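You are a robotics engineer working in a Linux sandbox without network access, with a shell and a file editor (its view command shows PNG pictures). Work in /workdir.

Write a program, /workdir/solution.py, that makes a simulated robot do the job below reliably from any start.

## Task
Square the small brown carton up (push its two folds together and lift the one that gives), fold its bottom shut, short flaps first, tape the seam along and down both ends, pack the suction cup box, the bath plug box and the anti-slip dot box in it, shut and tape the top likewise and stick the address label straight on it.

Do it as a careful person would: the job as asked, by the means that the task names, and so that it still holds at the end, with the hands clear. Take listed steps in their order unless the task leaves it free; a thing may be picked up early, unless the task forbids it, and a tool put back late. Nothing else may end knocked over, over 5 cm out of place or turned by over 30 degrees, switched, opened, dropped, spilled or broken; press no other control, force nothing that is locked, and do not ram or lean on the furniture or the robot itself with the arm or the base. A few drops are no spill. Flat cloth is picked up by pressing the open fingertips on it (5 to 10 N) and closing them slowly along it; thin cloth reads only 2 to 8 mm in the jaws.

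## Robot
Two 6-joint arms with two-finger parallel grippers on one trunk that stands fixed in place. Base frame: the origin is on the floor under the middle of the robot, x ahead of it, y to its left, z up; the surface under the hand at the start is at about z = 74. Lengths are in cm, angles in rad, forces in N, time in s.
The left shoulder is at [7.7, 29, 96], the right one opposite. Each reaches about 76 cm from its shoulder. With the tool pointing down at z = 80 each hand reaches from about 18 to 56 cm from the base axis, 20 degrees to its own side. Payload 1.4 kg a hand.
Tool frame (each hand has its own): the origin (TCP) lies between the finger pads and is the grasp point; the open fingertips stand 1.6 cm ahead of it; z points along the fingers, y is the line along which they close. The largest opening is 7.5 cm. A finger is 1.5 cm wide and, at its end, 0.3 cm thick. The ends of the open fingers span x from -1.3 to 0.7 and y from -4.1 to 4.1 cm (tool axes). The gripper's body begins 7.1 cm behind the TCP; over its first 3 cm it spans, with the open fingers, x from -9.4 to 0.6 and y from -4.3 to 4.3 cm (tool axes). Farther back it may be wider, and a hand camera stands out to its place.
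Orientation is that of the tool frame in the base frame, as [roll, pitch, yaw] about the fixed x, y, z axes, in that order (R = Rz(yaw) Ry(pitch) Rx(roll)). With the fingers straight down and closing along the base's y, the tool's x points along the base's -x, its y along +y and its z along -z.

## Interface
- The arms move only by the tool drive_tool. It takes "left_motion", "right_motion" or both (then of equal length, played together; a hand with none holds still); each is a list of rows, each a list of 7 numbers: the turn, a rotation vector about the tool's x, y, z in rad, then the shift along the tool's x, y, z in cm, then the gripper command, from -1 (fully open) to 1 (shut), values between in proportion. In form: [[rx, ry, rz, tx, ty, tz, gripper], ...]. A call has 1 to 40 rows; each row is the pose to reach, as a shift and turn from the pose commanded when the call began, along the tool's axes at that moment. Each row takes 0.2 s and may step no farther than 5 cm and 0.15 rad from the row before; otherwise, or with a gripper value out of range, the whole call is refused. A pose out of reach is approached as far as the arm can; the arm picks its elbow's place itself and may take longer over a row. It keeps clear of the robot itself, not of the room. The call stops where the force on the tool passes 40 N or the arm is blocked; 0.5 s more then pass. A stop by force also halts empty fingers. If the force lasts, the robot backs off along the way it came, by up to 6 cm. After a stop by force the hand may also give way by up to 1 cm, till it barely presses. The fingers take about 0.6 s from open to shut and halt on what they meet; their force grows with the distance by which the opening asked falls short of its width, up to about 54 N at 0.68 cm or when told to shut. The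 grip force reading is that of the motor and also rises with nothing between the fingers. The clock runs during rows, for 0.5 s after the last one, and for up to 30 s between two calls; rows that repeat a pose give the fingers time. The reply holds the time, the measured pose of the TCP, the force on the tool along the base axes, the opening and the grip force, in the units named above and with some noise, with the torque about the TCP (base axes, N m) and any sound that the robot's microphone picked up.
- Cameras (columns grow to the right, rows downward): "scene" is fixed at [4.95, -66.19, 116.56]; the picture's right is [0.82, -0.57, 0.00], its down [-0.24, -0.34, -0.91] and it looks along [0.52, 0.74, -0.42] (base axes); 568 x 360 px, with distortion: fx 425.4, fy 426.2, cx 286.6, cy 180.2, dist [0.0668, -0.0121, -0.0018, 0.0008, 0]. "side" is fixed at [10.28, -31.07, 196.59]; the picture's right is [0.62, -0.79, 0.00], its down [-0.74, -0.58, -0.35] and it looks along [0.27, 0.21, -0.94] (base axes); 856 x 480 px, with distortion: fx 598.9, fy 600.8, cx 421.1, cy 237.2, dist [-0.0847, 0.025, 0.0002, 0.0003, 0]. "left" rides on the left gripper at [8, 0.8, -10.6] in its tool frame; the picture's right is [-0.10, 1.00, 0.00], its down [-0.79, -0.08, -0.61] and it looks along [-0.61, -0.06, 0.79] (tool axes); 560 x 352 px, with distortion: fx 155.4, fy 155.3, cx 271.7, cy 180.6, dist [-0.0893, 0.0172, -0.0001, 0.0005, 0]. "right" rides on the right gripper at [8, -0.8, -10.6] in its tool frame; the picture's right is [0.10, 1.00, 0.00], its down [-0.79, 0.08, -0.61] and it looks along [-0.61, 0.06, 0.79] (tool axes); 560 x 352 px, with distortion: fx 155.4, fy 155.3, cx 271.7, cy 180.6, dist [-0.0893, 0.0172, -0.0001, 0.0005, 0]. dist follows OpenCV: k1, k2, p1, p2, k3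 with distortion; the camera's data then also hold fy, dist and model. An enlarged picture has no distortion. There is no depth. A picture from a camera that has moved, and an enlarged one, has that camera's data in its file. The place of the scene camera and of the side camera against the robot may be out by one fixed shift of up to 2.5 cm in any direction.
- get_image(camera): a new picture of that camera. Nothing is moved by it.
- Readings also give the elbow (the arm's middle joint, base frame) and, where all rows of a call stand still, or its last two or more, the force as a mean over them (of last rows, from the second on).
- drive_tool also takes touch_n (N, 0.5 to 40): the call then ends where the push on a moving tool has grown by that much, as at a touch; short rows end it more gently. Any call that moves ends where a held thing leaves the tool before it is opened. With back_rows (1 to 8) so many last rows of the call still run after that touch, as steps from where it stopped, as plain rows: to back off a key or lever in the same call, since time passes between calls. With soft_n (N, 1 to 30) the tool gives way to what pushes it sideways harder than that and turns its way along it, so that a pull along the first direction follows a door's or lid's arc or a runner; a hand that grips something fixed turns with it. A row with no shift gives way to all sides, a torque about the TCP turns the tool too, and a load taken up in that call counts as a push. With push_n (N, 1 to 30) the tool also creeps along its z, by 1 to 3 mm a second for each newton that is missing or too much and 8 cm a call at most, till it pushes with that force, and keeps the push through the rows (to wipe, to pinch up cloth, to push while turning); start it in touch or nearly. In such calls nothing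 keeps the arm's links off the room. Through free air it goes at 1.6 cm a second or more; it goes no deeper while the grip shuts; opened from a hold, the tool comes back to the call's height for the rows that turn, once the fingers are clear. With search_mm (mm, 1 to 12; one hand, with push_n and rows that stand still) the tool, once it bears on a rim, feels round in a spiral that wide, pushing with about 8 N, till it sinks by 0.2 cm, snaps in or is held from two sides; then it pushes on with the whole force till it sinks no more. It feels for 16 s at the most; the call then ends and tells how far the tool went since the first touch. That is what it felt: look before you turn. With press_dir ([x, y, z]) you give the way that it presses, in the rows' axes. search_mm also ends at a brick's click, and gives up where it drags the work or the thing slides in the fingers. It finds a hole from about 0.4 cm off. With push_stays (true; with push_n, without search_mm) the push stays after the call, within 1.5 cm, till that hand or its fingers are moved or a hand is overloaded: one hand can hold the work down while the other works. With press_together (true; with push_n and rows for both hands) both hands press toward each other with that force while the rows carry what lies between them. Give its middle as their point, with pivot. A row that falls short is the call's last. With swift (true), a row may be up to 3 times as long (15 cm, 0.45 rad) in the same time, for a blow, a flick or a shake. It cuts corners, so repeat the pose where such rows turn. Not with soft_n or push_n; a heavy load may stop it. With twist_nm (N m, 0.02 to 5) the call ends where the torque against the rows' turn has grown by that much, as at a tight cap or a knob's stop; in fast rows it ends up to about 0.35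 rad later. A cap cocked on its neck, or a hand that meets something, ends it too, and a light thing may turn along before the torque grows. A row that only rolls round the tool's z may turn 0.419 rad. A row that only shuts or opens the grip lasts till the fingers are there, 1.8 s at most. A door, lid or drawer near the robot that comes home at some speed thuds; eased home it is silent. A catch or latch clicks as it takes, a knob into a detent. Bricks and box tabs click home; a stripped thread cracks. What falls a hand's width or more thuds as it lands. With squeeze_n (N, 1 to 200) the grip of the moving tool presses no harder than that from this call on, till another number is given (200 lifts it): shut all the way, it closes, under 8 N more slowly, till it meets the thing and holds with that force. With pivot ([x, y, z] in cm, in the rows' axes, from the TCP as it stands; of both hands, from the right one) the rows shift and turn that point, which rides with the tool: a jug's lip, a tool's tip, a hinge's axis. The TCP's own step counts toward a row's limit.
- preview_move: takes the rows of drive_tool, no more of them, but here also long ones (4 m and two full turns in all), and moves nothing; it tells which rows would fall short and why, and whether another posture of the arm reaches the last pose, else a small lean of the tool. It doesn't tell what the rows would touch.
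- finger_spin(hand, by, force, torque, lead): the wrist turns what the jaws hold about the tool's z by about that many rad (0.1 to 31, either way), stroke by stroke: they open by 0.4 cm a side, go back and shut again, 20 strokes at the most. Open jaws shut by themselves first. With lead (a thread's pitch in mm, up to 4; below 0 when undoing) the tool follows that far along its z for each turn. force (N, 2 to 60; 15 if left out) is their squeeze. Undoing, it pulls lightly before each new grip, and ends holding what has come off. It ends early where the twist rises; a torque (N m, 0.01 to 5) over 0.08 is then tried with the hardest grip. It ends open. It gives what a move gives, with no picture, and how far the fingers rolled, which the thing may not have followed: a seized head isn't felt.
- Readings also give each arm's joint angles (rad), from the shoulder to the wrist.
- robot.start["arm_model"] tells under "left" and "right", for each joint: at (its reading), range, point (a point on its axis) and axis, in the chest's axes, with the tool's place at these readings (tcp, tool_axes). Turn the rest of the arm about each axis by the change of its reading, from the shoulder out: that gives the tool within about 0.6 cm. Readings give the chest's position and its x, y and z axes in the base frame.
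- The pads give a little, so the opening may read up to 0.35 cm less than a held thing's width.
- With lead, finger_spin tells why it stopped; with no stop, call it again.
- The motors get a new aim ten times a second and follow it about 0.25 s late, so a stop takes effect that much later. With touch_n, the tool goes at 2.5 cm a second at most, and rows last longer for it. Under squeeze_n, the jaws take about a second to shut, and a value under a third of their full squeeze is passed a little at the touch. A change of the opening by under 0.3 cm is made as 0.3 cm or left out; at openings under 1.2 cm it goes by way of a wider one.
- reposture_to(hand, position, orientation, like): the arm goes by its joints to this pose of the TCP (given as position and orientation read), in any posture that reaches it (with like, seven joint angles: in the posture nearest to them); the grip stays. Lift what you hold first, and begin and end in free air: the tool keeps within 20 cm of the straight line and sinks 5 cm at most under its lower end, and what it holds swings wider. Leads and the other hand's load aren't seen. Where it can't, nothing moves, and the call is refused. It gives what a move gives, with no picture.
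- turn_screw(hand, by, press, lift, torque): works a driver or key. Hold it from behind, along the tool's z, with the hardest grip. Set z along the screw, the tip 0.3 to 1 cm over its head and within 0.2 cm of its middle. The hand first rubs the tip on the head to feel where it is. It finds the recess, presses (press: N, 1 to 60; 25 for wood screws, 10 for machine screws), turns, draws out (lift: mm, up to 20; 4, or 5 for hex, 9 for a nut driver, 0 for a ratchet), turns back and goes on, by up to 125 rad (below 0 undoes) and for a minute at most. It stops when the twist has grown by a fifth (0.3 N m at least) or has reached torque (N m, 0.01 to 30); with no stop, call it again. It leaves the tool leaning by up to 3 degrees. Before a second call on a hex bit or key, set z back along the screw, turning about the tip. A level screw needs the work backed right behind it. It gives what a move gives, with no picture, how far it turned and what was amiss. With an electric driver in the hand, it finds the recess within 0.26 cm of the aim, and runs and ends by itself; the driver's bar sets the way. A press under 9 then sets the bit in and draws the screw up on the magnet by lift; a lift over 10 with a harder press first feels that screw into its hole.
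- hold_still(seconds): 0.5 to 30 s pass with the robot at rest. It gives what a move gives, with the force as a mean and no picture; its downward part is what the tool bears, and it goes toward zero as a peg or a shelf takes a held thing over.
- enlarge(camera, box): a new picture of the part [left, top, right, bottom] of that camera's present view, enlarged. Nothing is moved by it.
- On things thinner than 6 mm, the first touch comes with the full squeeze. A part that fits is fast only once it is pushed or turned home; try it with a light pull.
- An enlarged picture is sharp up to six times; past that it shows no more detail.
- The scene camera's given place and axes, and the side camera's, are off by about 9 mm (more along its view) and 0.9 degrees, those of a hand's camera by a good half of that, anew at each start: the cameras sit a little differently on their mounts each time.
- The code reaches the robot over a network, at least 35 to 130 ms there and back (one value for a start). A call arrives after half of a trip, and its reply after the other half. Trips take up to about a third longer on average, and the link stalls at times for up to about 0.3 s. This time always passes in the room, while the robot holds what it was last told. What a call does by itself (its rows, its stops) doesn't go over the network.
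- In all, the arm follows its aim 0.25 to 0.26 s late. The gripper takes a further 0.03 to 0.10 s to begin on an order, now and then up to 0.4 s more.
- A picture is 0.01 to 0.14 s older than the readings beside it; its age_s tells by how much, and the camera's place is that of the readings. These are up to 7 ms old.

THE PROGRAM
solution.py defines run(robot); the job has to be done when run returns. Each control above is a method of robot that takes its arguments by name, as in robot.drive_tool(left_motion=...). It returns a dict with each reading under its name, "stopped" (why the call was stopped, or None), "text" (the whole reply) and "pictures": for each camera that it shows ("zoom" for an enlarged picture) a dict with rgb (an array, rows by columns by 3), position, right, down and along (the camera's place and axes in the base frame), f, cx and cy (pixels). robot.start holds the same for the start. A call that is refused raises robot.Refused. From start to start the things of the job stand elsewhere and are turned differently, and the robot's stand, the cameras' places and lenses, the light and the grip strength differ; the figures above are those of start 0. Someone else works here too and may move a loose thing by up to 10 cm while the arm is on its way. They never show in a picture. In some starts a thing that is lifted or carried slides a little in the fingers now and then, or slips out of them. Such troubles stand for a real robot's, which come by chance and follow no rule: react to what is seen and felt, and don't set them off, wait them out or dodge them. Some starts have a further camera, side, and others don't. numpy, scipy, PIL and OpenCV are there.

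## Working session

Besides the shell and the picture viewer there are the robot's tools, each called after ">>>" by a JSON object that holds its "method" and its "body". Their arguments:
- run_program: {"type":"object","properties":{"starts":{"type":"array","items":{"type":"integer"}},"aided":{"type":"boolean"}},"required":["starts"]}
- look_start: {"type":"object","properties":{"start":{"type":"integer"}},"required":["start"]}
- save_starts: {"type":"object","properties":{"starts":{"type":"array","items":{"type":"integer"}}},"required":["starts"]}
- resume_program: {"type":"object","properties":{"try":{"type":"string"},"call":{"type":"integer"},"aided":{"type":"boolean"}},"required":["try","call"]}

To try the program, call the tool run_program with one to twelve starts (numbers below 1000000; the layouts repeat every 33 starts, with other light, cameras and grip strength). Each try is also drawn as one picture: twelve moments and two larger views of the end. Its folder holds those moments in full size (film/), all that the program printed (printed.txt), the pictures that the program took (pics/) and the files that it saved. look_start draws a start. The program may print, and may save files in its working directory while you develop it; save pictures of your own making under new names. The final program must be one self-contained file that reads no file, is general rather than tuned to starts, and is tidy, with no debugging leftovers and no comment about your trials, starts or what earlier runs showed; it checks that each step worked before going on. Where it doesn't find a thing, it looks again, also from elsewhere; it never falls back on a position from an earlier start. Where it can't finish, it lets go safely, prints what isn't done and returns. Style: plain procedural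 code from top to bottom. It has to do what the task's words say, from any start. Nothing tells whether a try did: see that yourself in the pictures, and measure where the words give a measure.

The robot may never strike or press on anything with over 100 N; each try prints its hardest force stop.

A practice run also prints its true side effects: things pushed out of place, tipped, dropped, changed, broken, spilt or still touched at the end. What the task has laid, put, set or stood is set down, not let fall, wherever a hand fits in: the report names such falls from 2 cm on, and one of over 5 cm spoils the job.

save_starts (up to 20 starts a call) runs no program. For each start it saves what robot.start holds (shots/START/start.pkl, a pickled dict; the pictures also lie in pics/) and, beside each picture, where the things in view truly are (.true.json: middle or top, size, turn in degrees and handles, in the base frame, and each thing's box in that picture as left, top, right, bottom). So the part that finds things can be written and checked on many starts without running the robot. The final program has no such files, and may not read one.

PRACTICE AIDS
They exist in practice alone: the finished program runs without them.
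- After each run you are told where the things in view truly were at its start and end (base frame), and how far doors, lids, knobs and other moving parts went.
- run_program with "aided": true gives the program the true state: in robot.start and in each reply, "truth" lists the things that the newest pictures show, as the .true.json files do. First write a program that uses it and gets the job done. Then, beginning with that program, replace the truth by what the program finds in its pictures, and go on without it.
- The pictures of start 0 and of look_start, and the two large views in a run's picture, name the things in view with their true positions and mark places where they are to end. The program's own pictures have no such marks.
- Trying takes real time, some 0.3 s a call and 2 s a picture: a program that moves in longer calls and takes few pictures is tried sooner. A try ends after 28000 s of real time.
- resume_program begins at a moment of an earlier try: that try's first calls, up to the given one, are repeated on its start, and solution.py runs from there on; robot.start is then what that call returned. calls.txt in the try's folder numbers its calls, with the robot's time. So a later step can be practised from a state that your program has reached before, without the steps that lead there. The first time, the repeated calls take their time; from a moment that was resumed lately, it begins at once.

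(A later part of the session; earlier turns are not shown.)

```bash
cd /workdir && cat src/30_sight.py src/35_things.py
```

```text
# ---------------------------------------------------------------- seeing
# A thing is a set of coloured blocks that depends on a few numbers; these are fitted to the edges in the pictures.

COLOURS = {  # hue, its spread, least and most saturation, in the plane of log(red / green) and log(blue / green)
    "card": (304.5, 14, 0.2, 0.56), "tape": (301, 11, 0.54, 2.0), "yellow": (283, 9, 0.5, 2.0),
    "green": (220, 25, 0.3, 2.0), "blue": (158, 13, 0.35, 2.0), "steel blue": (136, 12, 0.35, 2.0)}
CORNERS = np.array([(x, y, z) for x in (-1, 1) for y in (-1, 1) for z in (-1, 1)], float)
EDGES = [(i, j) for i in range(8) for j in range(i) if np.abs(CORNERS[i] - CORNERS[j]).sum() == 2]


def likeness(colours, kind):
    """From 0 to 1, how well white-balanced colours match a kind."""
    logs = np.log(colours + 0.05)
    red, blue, light = logs[..., 0] - logs[..., 1], logs[..., 2] - logs[..., 1], colours.mean(axis=-1)
    saturation = np.hypot(red, blue)
    if kind in COLOURS:
        hue, spread, least, most = COLOURS[kind]
        off = np.abs(wrap(np.degrees(np.arctan2(blue, red)) - hue))
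        return np.clip(np.minimum(2 - 1.5 * off / spread, 0.5 + np.minimum(saturation - least, most - saturation) / 0.1), 0, 1)
    grey = np.clip(2.5 - saturation / 0.08, 0, 1)
    return np.clip(2.5 - light / 0.18, 0, 1) if kind == "dark" else grey * np.clip(light / 0.2 - 2.2, 0, 1)


def make_view(camera, picture):
    """A picture with its white balanced, its camera's data and the arms as they stood."""
    rgb = cv2.GaussianBlur(np.asarray(picture["rgb"], np.float32), (0, 0), 0.7)
    some = rgb[::4, ::4].reshape(-1, 3)
    greys = some[(np.ptp(np.log(some + 8), axis=1) < 0.3) & (some.max(axis=1) < 250)]
    white = np.median(greys[greys.sum(axis=1) >= np.percentile(greys.sum(axis=1), 65)], axis=0) if len(greys) else vec(140, 140, 140)
    axes = Rotation.from_matrix(np.column_stack([picture[axis] for axis in ("right", "down", "along")])).as_matrix()
    view = dict(camera=camera, rgb=(rgb / white).astype(np.float32), T=frame(axes, picture["position"]), error=np.zeros(6),
                focus=vec(picture["f"], picture.get("fy", picture["f"])), middle=vec(picture["cx"], picture["cy"]),
                lens=np.asarray(picture.get("dist", np.zeros(5)), float), poses=dict(S["pose"]))
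    view["pivot"] = S["pose"][camera][:3, 3] if camera in HANDS else view["T"][:3, 3]
    view["hidden"] = arms_in(view)
    return view


def camera_pose(view):
    R = cv2.Rodrigues(view["error"][:3])[0]
    return frame(R @ view["T"][:3, :3], view["pivot"] + R @ (view["T"][:3, 3] - view["pivot"]) + view["error"][3:])


def project(view, points, T=None):
    """Pixels of points; those behind the camera or far outside its view get a place well off the picture."""
    d = at(inv(camera_pose(view) if T is None else T), points)
    depth = np.maximum(d[..., 2], 1e-3)
    x, y = d[..., 0] / depth, d[..., 1] / depth
    k1, k2, p1, p2, k3 = view["lens"]
    r = np.minimum(x * x + y * y, 9.0)
    scale = 1 + r * (k1 + r * (k2 + r * k3)) if view["camera"] in HANDS else 1 + np.minimum(r, 1) * (k1 + np.minimum(r, 1) * k2)
    bent = np.stack([x * scale + 2 * p1 * x * y + p2 * (r + 2 * x * x), y * scale + p1 * (r + 2 * y * y) + 2 * p2 * x * y], axis=-1)
    return np.clip(bent * view["focus"] + view["middle"], -5e3, 5e3)


def arms_in(view):
    """Mask of the picture where the robot and what it holds may be."""
    mask = np.zeros(view["rgb"].shape[:2], np.uint8)
    eye, ring = view["T"][:3, 3], np.array([(cos(a), sin(a)) for a in range(0, 360, 30)])
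    for hand in HANDS:
        B = standing(hand)
        groups = [np.arange(0, FINGERS, 2), np.arange(1, FINGERS, 2)] + [[i] for i in range(FINGERS, len(B))]
        for group in groups:
            outline = []
            for ball in B[group]:
                to = ball[:3] - eye
                if to @ view["T"][:3, 2] > ball[3] + 1:
                    side = unit(cross(to, view["T"][:3, 1]))
                    radius = ball[3] + (0.25 if hand == view["camera"] else 1.5)
                    outline.append(project(view, ball[:3] + radius * ring @ np.array([side, unit(cross(to, side))]), view["T"]))
            if outline:
                cv2.fillConvexPoly(mask, cv2.convexHull(np.vstack(outline).astype(np.int32)), 1)
    return mask


def colours_at(view, pixels):
    """Colours at pixels, and whether each of these lies in the picture and is not hidden by the robot."""
    flat = pixels.reshape(-1, 2).astype(np.float32)
    flat = np.vstack([flat, np.zeros((-len(flat) % 256, 2), np.float32)]).reshape(-1, 256, 2)
    count = pixels[..., 0].size
    colours = cv2.remap(view["rgb"], flat, None, cv2.INTER_LINEAR, borderMode=cv2.BORDER_REPLICATE).reshape(-1, 3)[:count]
    hidden = cv2.remap(view["hidden"], flat, None, cv2.INTER_NEAREST, borderValue=1).ravel()[:count]
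    return colours.reshape(*pixels.shape[:-1], 3), hidden.reshape(pixels.shape[:-1]) == 0


def first_hit(eye, points, blocks):
    """For the rays from the eye through points: the first block met (-1 for none), its distance and its face's normal."""
    R, p, half = blocks
    rays = (points - eye) / np.linalg.norm(points - eye, axis=1)[:, None]
    origin, way = np.einsum("bi,bij->bj", eye - p, R)[:, None], rays @ R + 1e-12
    middle, width = -origin / way, half[:, None] / np.abs(way)
    enter, leave = (middle - width).max(axis=2), (middle + width).min(axis=2)
    enter = np.where((enter < leave) & (enter > 0), enter, np.inf)
    which, each = enter.argmin(axis=0), np.arange(len(points))
    distance, face = enter[which, each], (middle - width)[which, each].argmax(axis=1)
    return np.where(np.isfinite(distance), which, -1), distance, R[which, :, face]


def parts_of(name, numbers=None):
    thing = S["things"][name]
    return thing["shape"](thing["numbers"] if numbers is None else numbers)


def edge_points(parts):
    """Points on the blocks' edges: the block of each, and its place and its edge's direction in that block's frame."""
    owners, places, ways = [], [], []
    for index, (_, half, _) in enumerate(parts):
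        for i, j in EDGES:
            a, b = CORNERS[i] * half, CORNERS[j] * half
            length = np.abs(a - b).sum()
            count = int(min(length / 1.3, 4 * math.sqrt(length) - 2) + 0.3)
            places += [a + (b - a) * (k + 0.5) / count for k in range(count)]
            owners += [index] * count
            ways += [(b - a) / length] * count
    return np.array(owners), np.array(places), np.array(ways)


def placed(parts, owners, places):
    R, p, _ = packed(parts)
    return np.einsum("nij,nj->ni", R[owners], places) + p[owners]


def find_edges(view, parts, samples, others, reach):
    """Look across a thing's visible edges for their place in a picture, up to `reach` pixels away.

    Gives the samples used, their normals in the picture, where along these the edges lie, and a weight for each."""
    owners, places, ways = samples
    eye, P = camera_pose(view)[:3, 3], placed(parts, owners, places)
    across = np.cross(np.einsum("nij,nj->ni", packed(parts)[0][owners], ways), P - eye)
    distance = np.linalg.norm(P - eye, axis=1)
    across *= (distance / view["focus"][0] / (np.linalg.norm(across, axis=1) + 1e-9))[:, None]
    blocks, use = packed(parts + others), np.flatnonzero(colours_at(view, project(view, P))[1])
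    (a, far_a, face_a), (b, far_b, face_b) = (first_hit(eye, P[use] + across[use] * side, blocks) for side in (0.4, -0.4))
    flip = far_b < far_a
    inner, outer = np.where(flip, b, a), np.where(flip, a, b)
    seen = (inner >= 0) & (inner < len(parts)) & (np.abs(np.minimum(far_a, far_b) - distance[use]) < 0.45)
    across[use[~flip]] *= -1
    use, inner, outer, near, far = use[seen], inner[seen], outer[seen], np.minimum(far_a, far_b)[seen], np.maximum(far_a, far_b)[seen]
    kinds = np.array([kind for _, _, kind in parts + others] + [""])
    beyond, far_beyond, face_beyond = first_hit(eye, P[use] + across[use] * 2.5, blocks)
    _, _, face_within = first_hit(eye, P[use] - across[use] * 2.5, blocks)
    outline = (kinds[outer] != kinds[inner]) & (kinds[beyond] != kinds[inner])
    crease = (kinds[beyond] == kinds[inner]) & (np.abs((face_beyond * face_within).sum(axis=1)) < 0.8) & (np.abs((face_a * face_b).sum(axis=1)) < 0.8)[seen]
    step = (kinds[outer] == kinds[inner]) & (kinds[beyond] == kinds[inner]) & (far - near > 2)
    use, inner, outline = (v[outline | crease | step] for v in (use, inner, outline))
    if not len(use):
        return use, np.zeros((0, 2)), np.zeros(0), np.zeros(0), outline
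    pixels = project(view, P[use])
    tangents = project(view, P[use] + 0.02 * np.einsum("nij,nj->ni", packed(parts)[0][owners[use]], ways[use])) - pixels
    tangents /= np.linalg.norm(tangents, axis=1)[:, None] + 1e-12
    normals = tangents[:, ::-1] * vec(1, -1)
    normals *= np.sign((normals * (project(view, P[use] + across[use]) - pixels)).sum(axis=1))[:, None]
    offsets = np.arange(-reach - 3, reach + 4)
    colours, shown = colours_at(view, pixels[:, None, None] + normals[:, None, None] * offsets[:, None, None] + tangents[:, None, None] * vec(-1.5, 0, 1.5)[:, None])
    colours, shown = colours.mean(axis=2), shown.all(axis=2)
    like = np.zeros(shown.shape)
    for kind in set(kinds[inner]):
        like[kinds[inner] == kind] = likeness(colours[kinds[inner] == kind], kind)
    contrast = np.linalg.norm(np.sqrt(colours[:, 2:]) - np.sqrt(colours[:, :-2]), axis=2)
    before, here, after = contrast[:, 1:-3], contrast[:, 2:-2], contrast[:, 3:-1]
    inside, outside = np.maximum(like[:, :-6], like[:, 1:-5]), like[:, 6:]
    worth = here / (here + 0.05) * (here >= before) * (here > after) * (here > 0.015) * shown[:, :-6] * shown[:, 6:]
    worth *= np.where(outline[:, None], inside * (1 - 0.85 * outside), 0.4 * inside * outside)
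    best = (worth / (1 + (offsets[3:-3] / reach) ** 2)).argmax(axis=1)
    each = np.arange(len(use))
    before, here, after = before[each, best], here[each, best], after[each, best]
    found = offsets[3:-3][best] + 0.5 * (before - after) / np.minimum(before - 2 * here + after, -1e-6)
    return use, normals, (normals * pixels).sum(axis=1) + found, worth[each, best], outline


def camera_spread(view):
    return np.r_[np.radians([3.0] * 3), [0.45] * 3] if view["camera"] in HANDS else np.r_[np.radians([0.7] * 3), [1.5] * 3]


def fit(views, names, reaches=(14, 9, 6, 4, 3), still=()):
    """Adjust the named things (but for the `still` ones) and the cameras' errors to the edges in the views.

    Gives, for each thing, the share of its visible outline that was found, and how many points that outline has."""
    things, free = S["things"], [name for name in names if name not in still]
    owners = [things[name] for name in free] + views
    keys = ["numbers"] * len(free) + ["error"] * len(views)
    starts = np.cumsum([0] + [len(owner[key]) for owner, key in zip(owners, keys)])
    expected = np.concatenate([things[name]["numbers"] for name in free] + [view.get("expected", np.zeros(6)) for view in views])
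    spread = np.concatenate([things[name]["spread"] for name in free] + [view.get("spread", camera_spread(view)) for view in views])
    samples = {name: edge_points(parts_of(name)) for name in names}
    for reach in reaches:
        parts, rows, misses, weights = {name: parts_of(name) for name in things}, [], [], []
        tally = {name: np.zeros(2) for name in names}
        for name in names:
            P, slopes = placed(parts[name], *samples[name][:2]), []
            for i in range(len(things[name]["numbers"]) if name in free else 0):
                nudged = things[name]["numbers"] + 0.01 * np.eye(len(things[name]["numbers"]))[i]
                slopes.append((placed(parts_of(name, nudged), *samples[name][:2]) - P) / 0.01)
            others = [part for key, more in parts.items() if key != name for part in more]
            for k, view in enumerate(views):
                use, normals, found, worth, outline = find_edges(view, parts[name], samples[name], others, reach)
                here = (normals * project(view, P[use])).sum(axis=1)
                pull = np.column_stack([((normals * project(view, P[use] + 0.01 * axis)).sum(axis=1) - here) / 0.01 for axis in np.eye(3)])
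                row = np.zeros((len(use), starts[-1]))
                for i, slope in enumerate(slopes):
                    row[:, starts[free.index(name)] + i] = (pull * slope[use]).sum(axis=1)
                first = starts[len(free) + k]
                row[:, first:first + 6] = -np.hstack([np.cross(P[use] - view["pivot"] - view["error"][3:], pull), pull])
                rows, misses, weights = rows + [row], misses + [found - here], weights + [worth]
                tally[name] += ((np.abs(found - here) < 2) & (worth > 0.15))[outline].sum(), outline.sum()
        J, miss, weight = np.vstack(rows), np.concatenate(misses), np.concatenate(weights)
        now, step = np.concatenate([owner[key] for owner, key in zip(owners, keys)]), np.zeros(starts[-1])
        for scale in (0.6, 0.4, 0.25, 0.2, 0.2):
            w = weight / (1 + ((miss - J @ step) / (scale * reach)) ** 2) ** 2 / (reach / 2.5) ** 2
            normal = (J.T * w) @ J + np.diag(spread ** -2.0)
            step = np.linalg.solve(normal, (J.T * w) @ miss + (expected - now) / spread ** 2)
        doubt = np.sqrt(np.diag(np.linalg.inv(normal)))
        for i, (owner, key) in enumerate(zip(owners, keys)):
            owner[key] = (now + step)[starts[i]:starts[i + 1]]
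            owner["doubt"] = doubt[starts[i]:starts[i + 1]]
    return {name: (hit / max(total, 1), total) for name, (hit, total) in tally.items()}
# ---------------------------------------------------------------- the things on the table

TABLE = 74.0
GOODS = {"suction cup box": ("blue", (10, 5.2, 3.6)), "bath plug box": ("yellow", (7.5, 5.5, 3)), "anti-slip dot box": ("green", (13, 4.5, 2.6))}


def on_table(numbers, height=0.0):
    """Frame for the numbers x, y and turn."""
    return frame(turn(UP, numbers[2]), (numbers[0], numbers[1], TABLE + height))


def coloured(blocks, kind):
    return [(T, half, kind) for T, half in blocks]


def disc(T, radius, height):
    """A twelve-sided stand-in for a cylinder."""
    return [block(T @ frame(turn(UP, a)), (1.977 * radius, 0.53 * radius, height)) for a in range(0, 180, 30)]


def box_shape(kind, size):
    return lambda numbers: coloured([block(on_table(numbers, size[2] / 2), size)], kind)


def lying_frame(numbers, theta):
    """Frame of a carton that lies on its front wall, whose middle is at x, y; the turn is that of its top end."""
    R = turn(UP, numbers[2]) @ np.column_stack([-UP, (0, 1, 0), (1, 0, 0)])
    return frame(R, vec(numbers[0], numbers[1], TABLE + CARD / 2) - R @ wall("front", theta)[0])


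def lying_shape(numbers):
    return coloured(carton_blocks(lying_frame(numbers, numbers[3]), numbers[3]), "card")


def add_thing(name, shape, numbers, spread):
    S["things"][name] = dict(shape=shape, numbers=np.array(numbers, float), spread=np.array(spread, float))
```

```bash
cd /workdir && cat src/40_fold.py src/50_turn.py src/60_tape.py
```

```text
# ---------------------------------------------------------------- folding the flaps

PUSH_RADIUS = 6.2  # a fingertip bears on a flap this far from its hinge
PALM_REACH, PALM_HEIGHT = 4.8, 4.7  # how far in and how high a fingertip holds a half folded long flap


def on_flap(C, theta, side, end, angle, along=0.0, off=0.3):
    """A point on a flap's outer face and the way to push it shut."""
    hinge, axis, out, normal, _ = flap(side, end, theta, angle)
    radius = np.interp(angle, (40, 90, 130), (PUSH_RADIUS, 5.0, 5.9))
    return at(C, hinge + out * radius + normal * off + axis * along), -C[:3, :3] @ normal


def sides_for(C, theta, sides):
    """Which hand takes which of two opposite flaps."""
    return dict(zip(HANDS, sorted(sides, key=lambda side: -at(C, wall(side, theta)[0]) @ vec(0.2, 1, 0))))


def push_flaps(robot, pose, angles, force):
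    """Fold two flaps toward each other; `pose` gives a hand's pose, its touching point and the way to push at an angle."""
    forces = dict.fromkeys(HANDS, force)
    for angle in angles:
        for _ in range(3):
            wanted = {hand: pose(hand, angle) for hand in HANDS}
            share = np.interp(angle, (0, 30, 90), (0, 0.7, 1))
            move_both(robot, *[[bearing(hand, T, way * forces[hand] * share, point)] for hand, (T, point, way) in wanted.items()], cm=1.2)
            lags = {hand: (at(T, point) - at(S["pose"][hand], point)) @ way for hand, (T, point, way) in wanted.items()}
            forces = {hand: float(np.clip(forces[hand] + 2.0 * lags[hand], 2.0, 16.0)) for hand in HANDS}
            log("      fold", angle, *lags.values(), "F", *forces.values(), *[(at(S["pose"][hand], point) - at(T, point)).round(1) for hand, (T, point, way) in wanted.items()]); carton_state(robot)
            if sum(lags.values()) < 1.6:
                break
    return sum(lags.values()) / 2


def short_flap_pose(C, theta, side, end, hold, angle, off=0.3):
    """The open hand folds a short flap with its inner finger; the outer one ends outside the wall."""
    along, sign, splay, lean_high, lean_low = hold
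    point, way = on_flap(C, theta, side, end, angle, along, off)
    _, axis, normal, _, _ = wall(side, theta)
    axis, normal = C[:3, :3] @ axis, C[:3, :3] @ normal
    lean = np.interp(angle, (45, 120), (lean_high, lean_low))
    z = -UP * cos(lean) - sign * axis * sin(lean) - normal * sin(splay)
    T = tool(point, z, cross(normal, z) * np.sign(cross(normal, z) @ axis) * sign)
    finger = vec(0, -3.9 * np.sign(T[:3, 1] @ normal), 1.6)
    return tip_at(point, T[:3, :3], finger), finger, way


def plan_short_flaps(C, theta, end, flaps):
    """The hold of each hand with the most room to spare, and that room."""
    who, far, best = sides_for(C, theta, ("left", "right")), room("carton"), (-9.0, None)
    angles = (0, 45, 90, 130)
    near = [packed(carton_blocks(C, theta, {**flaps, ("left", end): a, ("right", end): a})) for a in angles]
    for along in (-3.5, 3.5):
        found = {}
        for hand, side in who.items():
            options = []
            for sign in (1, -1):
                for splay in (0, 12):
                    def spare(lean, keys):
                        return min(margin(hand, short_flap_pose(C, theta, side, end, (along, sign, splay, lean, lean), angles[k], 2.5 if k == 0 else 0.8)[0],
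                                          far, near[k], 7.5, FINGERS) for k in keys)
                    high = max((min(spare(lean, (0, 1)), 1.5) - abs(lean) / 100, lean) for lean in range(-40, 41, 10))
                    low = max((min(spare(lean, (2, 3)), 1.5) - abs(lean) / 100, lean) for lean in range(-20, 21, 5))
                    options.append((min(high[0], low[0]) - splay / 100, (along, sign, splay, high[1], low[1])))
            found[hand] = max(options)
        worth = min(worth for worth, _ in found.values())
        if worth > best[0]:
            best = worth, {hand: hold for hand, (_, hold) in found.items()}
    return best


def fold_short_flaps(robot, C, theta, end, flaps):
    """Fold both short flaps in and squeeze each against its wall, so that they stay down."""
    who = sides_for(C, theta, ("left", "right"))
    worth, holds = plan_short_flaps(C, theta, end, flaps)
    log("! short", worth, holds)
    if worth < -0.5:
        raise Failed("the short flaps are out of reach")

    def pose(hand, angle, off=0.3):
        return short_flap_pose(C, theta, who[hand], end, holds[hand], angle, off)

    for hand in HANDS:
        travel(robot, hand, pose(hand, 0, 2.5)[0], OPEN)
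    push_flaps(robot, pose, (15, 30, 45, 60, 75, 90, 110, 130), 6.0)
    snap(robot, "plunged", size=28)
    pressed = {hand: bearing(hand, pose(hand, 130)[0], -UP * 3) for hand in HANDS}
    drive(robot, {hand: line(S["aim"][hand], pressed[hand], least=8) for hand in HANDS}, dict.fromkeys(HANDS, gap_command(1.2)))
    state(robot, "pinched"); carton_state(robot); snap(robot, "pinched", size=28)
    drive(robot, {hand: [pose(hand, 130)[0]] * 3 for hand in HANDS}, dict.fromkeys(HANDS, OPEN))
    move_both(robot, *[[pose(hand, angle)[0] for angle in (110, 90, 70, 50)] for hand in HANDS], cm=1.5)


def palm_pose(C, theta, side, end, hold, inward, height):
    """The open hand leans away from a flap: its upper fingertip folds the flap, its lower one comes to rest on the wall."""
    sign, splay, lean = hold
    hinge, axis, _, normal, _ = flap(side, end, theta, 0)
    axis, normal = C[:3, :3] @ axis, C[:3, :3] @ normal
    y = sign * (normal * cos(splay) - UP * sin(splay))
    z = -(UP * cos(splay) + normal * sin(splay)) * cos(lean) + axis * sin(lean)
    finger = vec(0, -sign * (palm_gap(splay) + 0.3) / 2, 1.6)
    return tool(at(C, hinge) + normal * (CARD / 2 + 0.2 - inward) + UP * height, z, cross(y, z), finger), finger, normal


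def palm_gap(splay):
    return min(7.5, PALM_REACH / cos(splay) - 0.3)


def plan_long_flaps(C, theta, end, flaps):
    """The hold of each hand with the most room to spare, and that room."""
    who, far = sides_for(C, theta, ("front", "back")), room("carton")
    stages = ((-2.5, PALM_HEIGHT, 0), (PALM_REACH, PALM_HEIGHT, 45), (PALM_REACH, 0, 90))
    near = [packed(carton_blocks(C, theta, {**flaps, ("front", end): a, ("back", end): a})) for _, _, a in stages]
    found = {}
    for hand, side in who.items():
        options = []
        for hold in [(sign, splay, lean) for sign in (1, -1) for splay in (40, 45, 50) for lean in range(-45, 46, 15)]:
            spare = min(margin(hand, palm_pose(C, theta, side, end, hold, inward, height)[0], far, blocks, palm_gap(hold[1]), TIPS)
                        for (inward, height, _), blocks in zip(stages, near))
            options.append((min(spare, 1.5) - abs(hold[2]) / 150 + (hold[1] - 50) / 30, hold))
        found[hand] = max(options)
    return min(worth for worth, _ in found.values()), {hand: hold for hand, (_, hold) in found.items()}


def fold_long_flaps(robot, C, theta, end, flaps):
    """Crease both long flaps shut; they spring half open again."""
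    who = sides_for(C, theta, ("front", "back"))
    worth, holds = plan_long_flaps(C, theta, end, flaps)
    log("! long", worth, holds)
    if worth < -0.3:
        raise Failed("the long flaps are out of reach")

    def push(*steps):
        poses = {hand: [] for hand in HANDS}
        for hand in HANDS:
            for inward, height, squeeze, down in steps:
                T, finger, normal = palm_pose(C, theta, who[hand], end, holds[hand], inward, height)
                poses[hand].append(bearing(hand, T, -normal * squeeze - UP * down, finger))
        move_both(robot, *poses.values(), cm=1.0)
        errors = [at(S["pose"][hand], finger) - at(T, finger) for hand in HANDS for T, finger, _ in [palm_pose(C, theta, who[hand], end, holds[hand], inward, height)]]
        log("      push", steps[-1], *[e.round(1) for e in errors]); carton_state(robot)
        return errors

    for hand in HANDS:
        travel(robot, hand, palm_pose(C, theta, who[hand], end, holds[hand], -2.5, PALM_HEIGHT)[0], gap_command(palm_gap(holds[hand][1])))
    push((0, PALM_HEIGHT, 0, 0))
    push((2, PALM_HEIGHT, 6, 0))
    push((PALM_REACH, PALM_HEIGHT, 8, 2))
    snap(robot, "palm", size=28)
    push((PALM_REACH, 2.5, 4, 7))
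    push((PALM_REACH, 0, 2, 11))
    state(robot, "shut"); snap(robot, "shut", size=28)
    push((PALM_REACH - 0.5, 0, 0, 0), (3.5, 4, 0, 0), (0, 6, 0, 0))
# ---------------------------------------------------------------- standing the carton up

REACH = HIGH / 2 + FLAP  # from the carton's middle to the edge of a straight flap


def yaw_of(v):
    return math.degrees(math.atan2(v[1], v[0]))


def tilted(place, yaw, tilt, low=REACH):
    """Frame of a carton that is raised from lying (0) to standing (90) about its long axis, with its lowest edge at `place`'s height.

    Its z points to the end that gets to stand on the table, `low` from the middle."""
    R = turn(UP, yaw) @ turn((0, 1, 0), tilt) @ np.column_stack([-UP, (0, 1, 0), (1, 0, 0)])
    return frame(R, place + UP * (low * sin(tilt) + (WIDE / 2 + CARD) * cos(tilt)))


def flap_grip(C, grip, bend=0.0, back=0.0, under=0.0):
    """Tool pose that pinches the upper long flap at the near end of a lying carton, bent outward by `bend`."""
    along, slant, sign = grip
    inward, normal = vec(sin(bend), 0, cos(bend)), vec(cos(bend), 0, -sin(bend))
    z = inward * cos(slant) + vec(0, sin(slant), 0)
    hinge = vec(-(WIDE + CARD) / 2, along, -HIGH / 2)
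    return C @ tool(hinge - inward * 5.8 - z * back + normal * under, z, cross(sign * normal, z))


def raising(C, place, yaw, low, t):
    """Where the carton is at the share t of its way from lying at C to standing at a place."""
    tilt = 87 * min(t / 0.9, 1)
    start = vec(C[0, 3], C[1, 3], place[2])
    first = yaw_of(C[:3, 2])
    hover = np.interp(t, (0, 0.2, 0.9, 1), (0, 1.5, 1.5, -0.2))
    return tilted(start + (place - start) * min(1, t * 1.4) + UP * hover, first + (yaw - first) * np.interp(t, (0, 0.3, 0.9), (0, 0.1, 1)), tilt, low)


def plan_raising(C, theta, low, goals):
    """Hand, grip, bend and goal with the most room to spare; goals are (place, yaw, worth)."""
    far, best = room("carton"), (0.0, None)
    far_flaps = {} if low == REACH else {(side, "top"): 90 for side in SIDES}

    def spare(hand, C, T, bend, gap):
        near = packed(carton_blocks(C, theta, far_flaps, ("back", "bottom")))
        return margin(hand, T, far, near, gap, 0)

    for hand in HANDS:
        for grip in [(along, slant, sign) for along in (0, -3.5, 3.5) for slant in (0, -15, 15, -30, 30) for sign in (1, -1)]:
            for bend in (15, 25, 35, 45):
                worth = min(2.0, spare(hand, C, flap_grip(C, grip, bend, 0, 1), bend, 6.0), spare(hand, C, flap_grip(C, grip, bend, 4, 1), bend, 6.0) + 0.5)
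                if worth > 0.6:
                    break
            for place, yaw, liking in goals:
                bonus = liking - bend / 40 - abs(grip[1]) / 100
                least = worth
                for t in (1, 0.9, 0.7, 0.45, 0.25):
                    if least < 0.3 or least + bonus + 5 <= best[0]:
                        break
                    B = raising(C, place, yaw, low, t)
                    least = min(least, spare(hand, B, flap_grip(B, grip), 0, 0.4))
                if least >= 0.3 and least + bonus + 5 > best[0]:
                    best = least + bonus + 5, (hand, grip, bend, place, yaw)
    if best[1] is None:
        raise Failed("no way to stand the carton up is in reach")
    return best[1]


def raise_carton(robot, C, theta, low, goals):
    """Stand a lying carton up by the upper flap of its near end."""
    hand, grip, bend, place, yaw = plan_raising(C, theta, low, goals)
    travel(robot, hand, flap_grip(C, grip, bend, 4, 1), gap_command(6))
    move(robot, hand, flap_grip(C, grip, bend, 0, 1))
    drive(robot, {hand: line(S["aim"][hand], flap_grip(C, grip, bend), least=5)}, {hand: SHUT})
    way = [flap_grip(raising(C, place, yaw, low, t), grip, bend * max(0, 1 - 4 * t)) for t in np.linspace(0.05, 1, 20)]
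    move(robot, hand, *[bearing(hand, T, UP) for T in way], cm=2, rad=0.1)
    set_grip(robot, hand, gap_command(2.0))
    B = tilted(place, yaw, 90, low)
    move(robot, hand, shifted(S["aim"][hand], (flap_grip(B, grip) - way[-1])[:3, 3] * vec(1, 1, 0)), grip=gap_command(6.0))
    S["room"]["carton"] = carton_blocks(B, theta)
    withdraw(robot, hand)
    return hand, grip, bend, place, yaw
# ---------------------------------------------------------------- taping
# The gun's frame: origin in the middle of the roll, x toward the nose, z along the roll's axis (up as it lies).

ROLLER, ROLLER_RADIUS = vec(10.55, -5.86, 0), 1.15
GUN_CENTRE, GUN_WEIGHT = vec(-1.5, -1, 0), 4.5
GUN_BALLS = np.array([(10.4, -5.6, z, 1.3) for z in (-1.4, 1.4)] + [(8, -4.3, z, 1.6) for z in (-1.2, 1.2)] + [(5.5, -3, 0, 2.7)]
                     + [(3.4 * cos(a), 3.4 * sin(a), z, 2.1) for a in range(0, 360, 45) for z in (-0.8, 0.8)]
                     + [(x, -2.8, 0, 1.8) for x in (-8, -11, -14, -17)])


def gun_blocks(G):
    return [block(G, (11, 11, 5.8)), block(G @ frame(None, (7, -3.8, 0)), (9.5, 6.5, 5.8)), block(G @ frame(None, (-12, -2.8, 0)), (13, 2.4, 5.8))]


def gun_grip(way, lean, x=-8.0):
    """Tool pose on the gun's handle; the hand's camera is over the roll (way 1) or away from it (way -1)."""
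    return tool((x, -2.8, -0.5), (sin(lean), 0, -cos(lean)), (way, 0, 0))


def take_gun(robot, G, grip):
    S["room"]["gun"] = gun_blocks(G)
    T = G @ grip
    travel(robot, "right", shifted(T, -T[:3, 2] * 6), gap_command(6))
    move(robot, "right", T, cm=1.5)
    set_grip(robot, "right", SHUT, 5)
    S["held"] = inv(G) @ S["pose"]["right"]
    S["load"]["right"] = np.column_stack([at(inv(S["held"]), GUN_BALLS[:, :3]), GUN_BALLS[:, 3]])
    del S["room"]["gun"]
    move(robot, "right", gun_aim(G), gun_aim(shifted(G, UP * 5)))


def gun_aim(G, force=(0, 0, 0)):
    """The pose to command so that the held gun stands at G and its roller pushes with a force."""
    T, roller = G @ S["held"], at(G, ROLLER)
    return bearing("right", T, vec(*force) + UP * GUN_WEIGHT, at(inv(T), roller), cross(at(G, GUN_CENTRE) - roller, UP * GUN_WEIGHT) / 100)


def lay_gun(robot, G):
    travel(robot, "right", gun_aim(shifted(G, UP * 5)))
    move(robot, "right", gun_aim(shifted(G, UP * 0.5)), G @ S["held"], cm=1.2)
    set_grip(robot, "right", gap_command(6))
    S["load"].pop("right")
    S["room"]["gun"] = gun_blocks(G)
    move(robot, "right", shifted(S["aim"]["right"], -S["aim"]["right"][:3, 2] * 6))


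def seam_frame(C, end):
    """Origin in the middle of the shut flaps, x along the seam to the left, z up."""
    along = C[:3, 1] * np.sign(C[1, 1])
    return frame(turn(UP, yaw_of(along)), at(C, (0, 0, ENDS[end] * (HIGH + CARD) / 2)))


def rolling(B, along, height, tilt):
    """The gun with its roller's axis at a place in the seam's frame; tilt 0 has the nose down, more has it forward."""
    x, y = vec(sin(tilt), 0, -cos(tilt)), vec(-cos(tilt), 0, -sin(tilt))
    R = np.column_stack([x, y, cross(x, y)])
    return B @ frame(R, vec(along, 0, height) - R @ ROLLER)


def straddle(B, hold, height):
    along, lean, sign = hold
    return B @ tool((along, 0, height), (-sin(lean), 0, -cos(lean)), (sign, 0, 0), TIP)


def hold_flaps(robot, B):
    """Press both long flaps shut with the left hand, a fingertip on each."""
    far, near = room("carton"), packed(S["room"]["carton"])
    gun = balls("right", rolling(B, 0, ROLLER_RADIUS, 0) @ gun_grip(1, 10), 2.2, np.column_stack([at(inv(gun_grip(1, 10)), GUN_BALLS[:, :3]), GUN_BALLS[:, 3]]))
    options = []
    for hold in [(along, lean, sign) for along in (6, 8) for lean in range(0, 51, 10) for sign in (1, -1)]:
        spare = min(margin("left", straddle(B, hold, 7), far, near, 7.5), margin("left", straddle(B, hold, 0), far, None, 3))
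        if spare > 0:
            options.append((min(spare, 1.5, between(gun, balls("left", straddle(B, hold, 0), 3)) / 2) - hold[1] / 100, hold))
    worth, hold = max(options)
    log("! hold", worth, hold)
    travel(robot, "left", straddle(B, hold, 7), OPEN)
    move(robot, "left", straddle(B, hold, 4), bearing("left", straddle(B, hold, 2.5), -UP * 8), cm=1)
    drive(robot, {"left": line(S["aim"]["left"], bearing("left", straddle(B, hold, 0), -UP * 15), least=8)}, {"left": gap_command(3)})
    return hold
```

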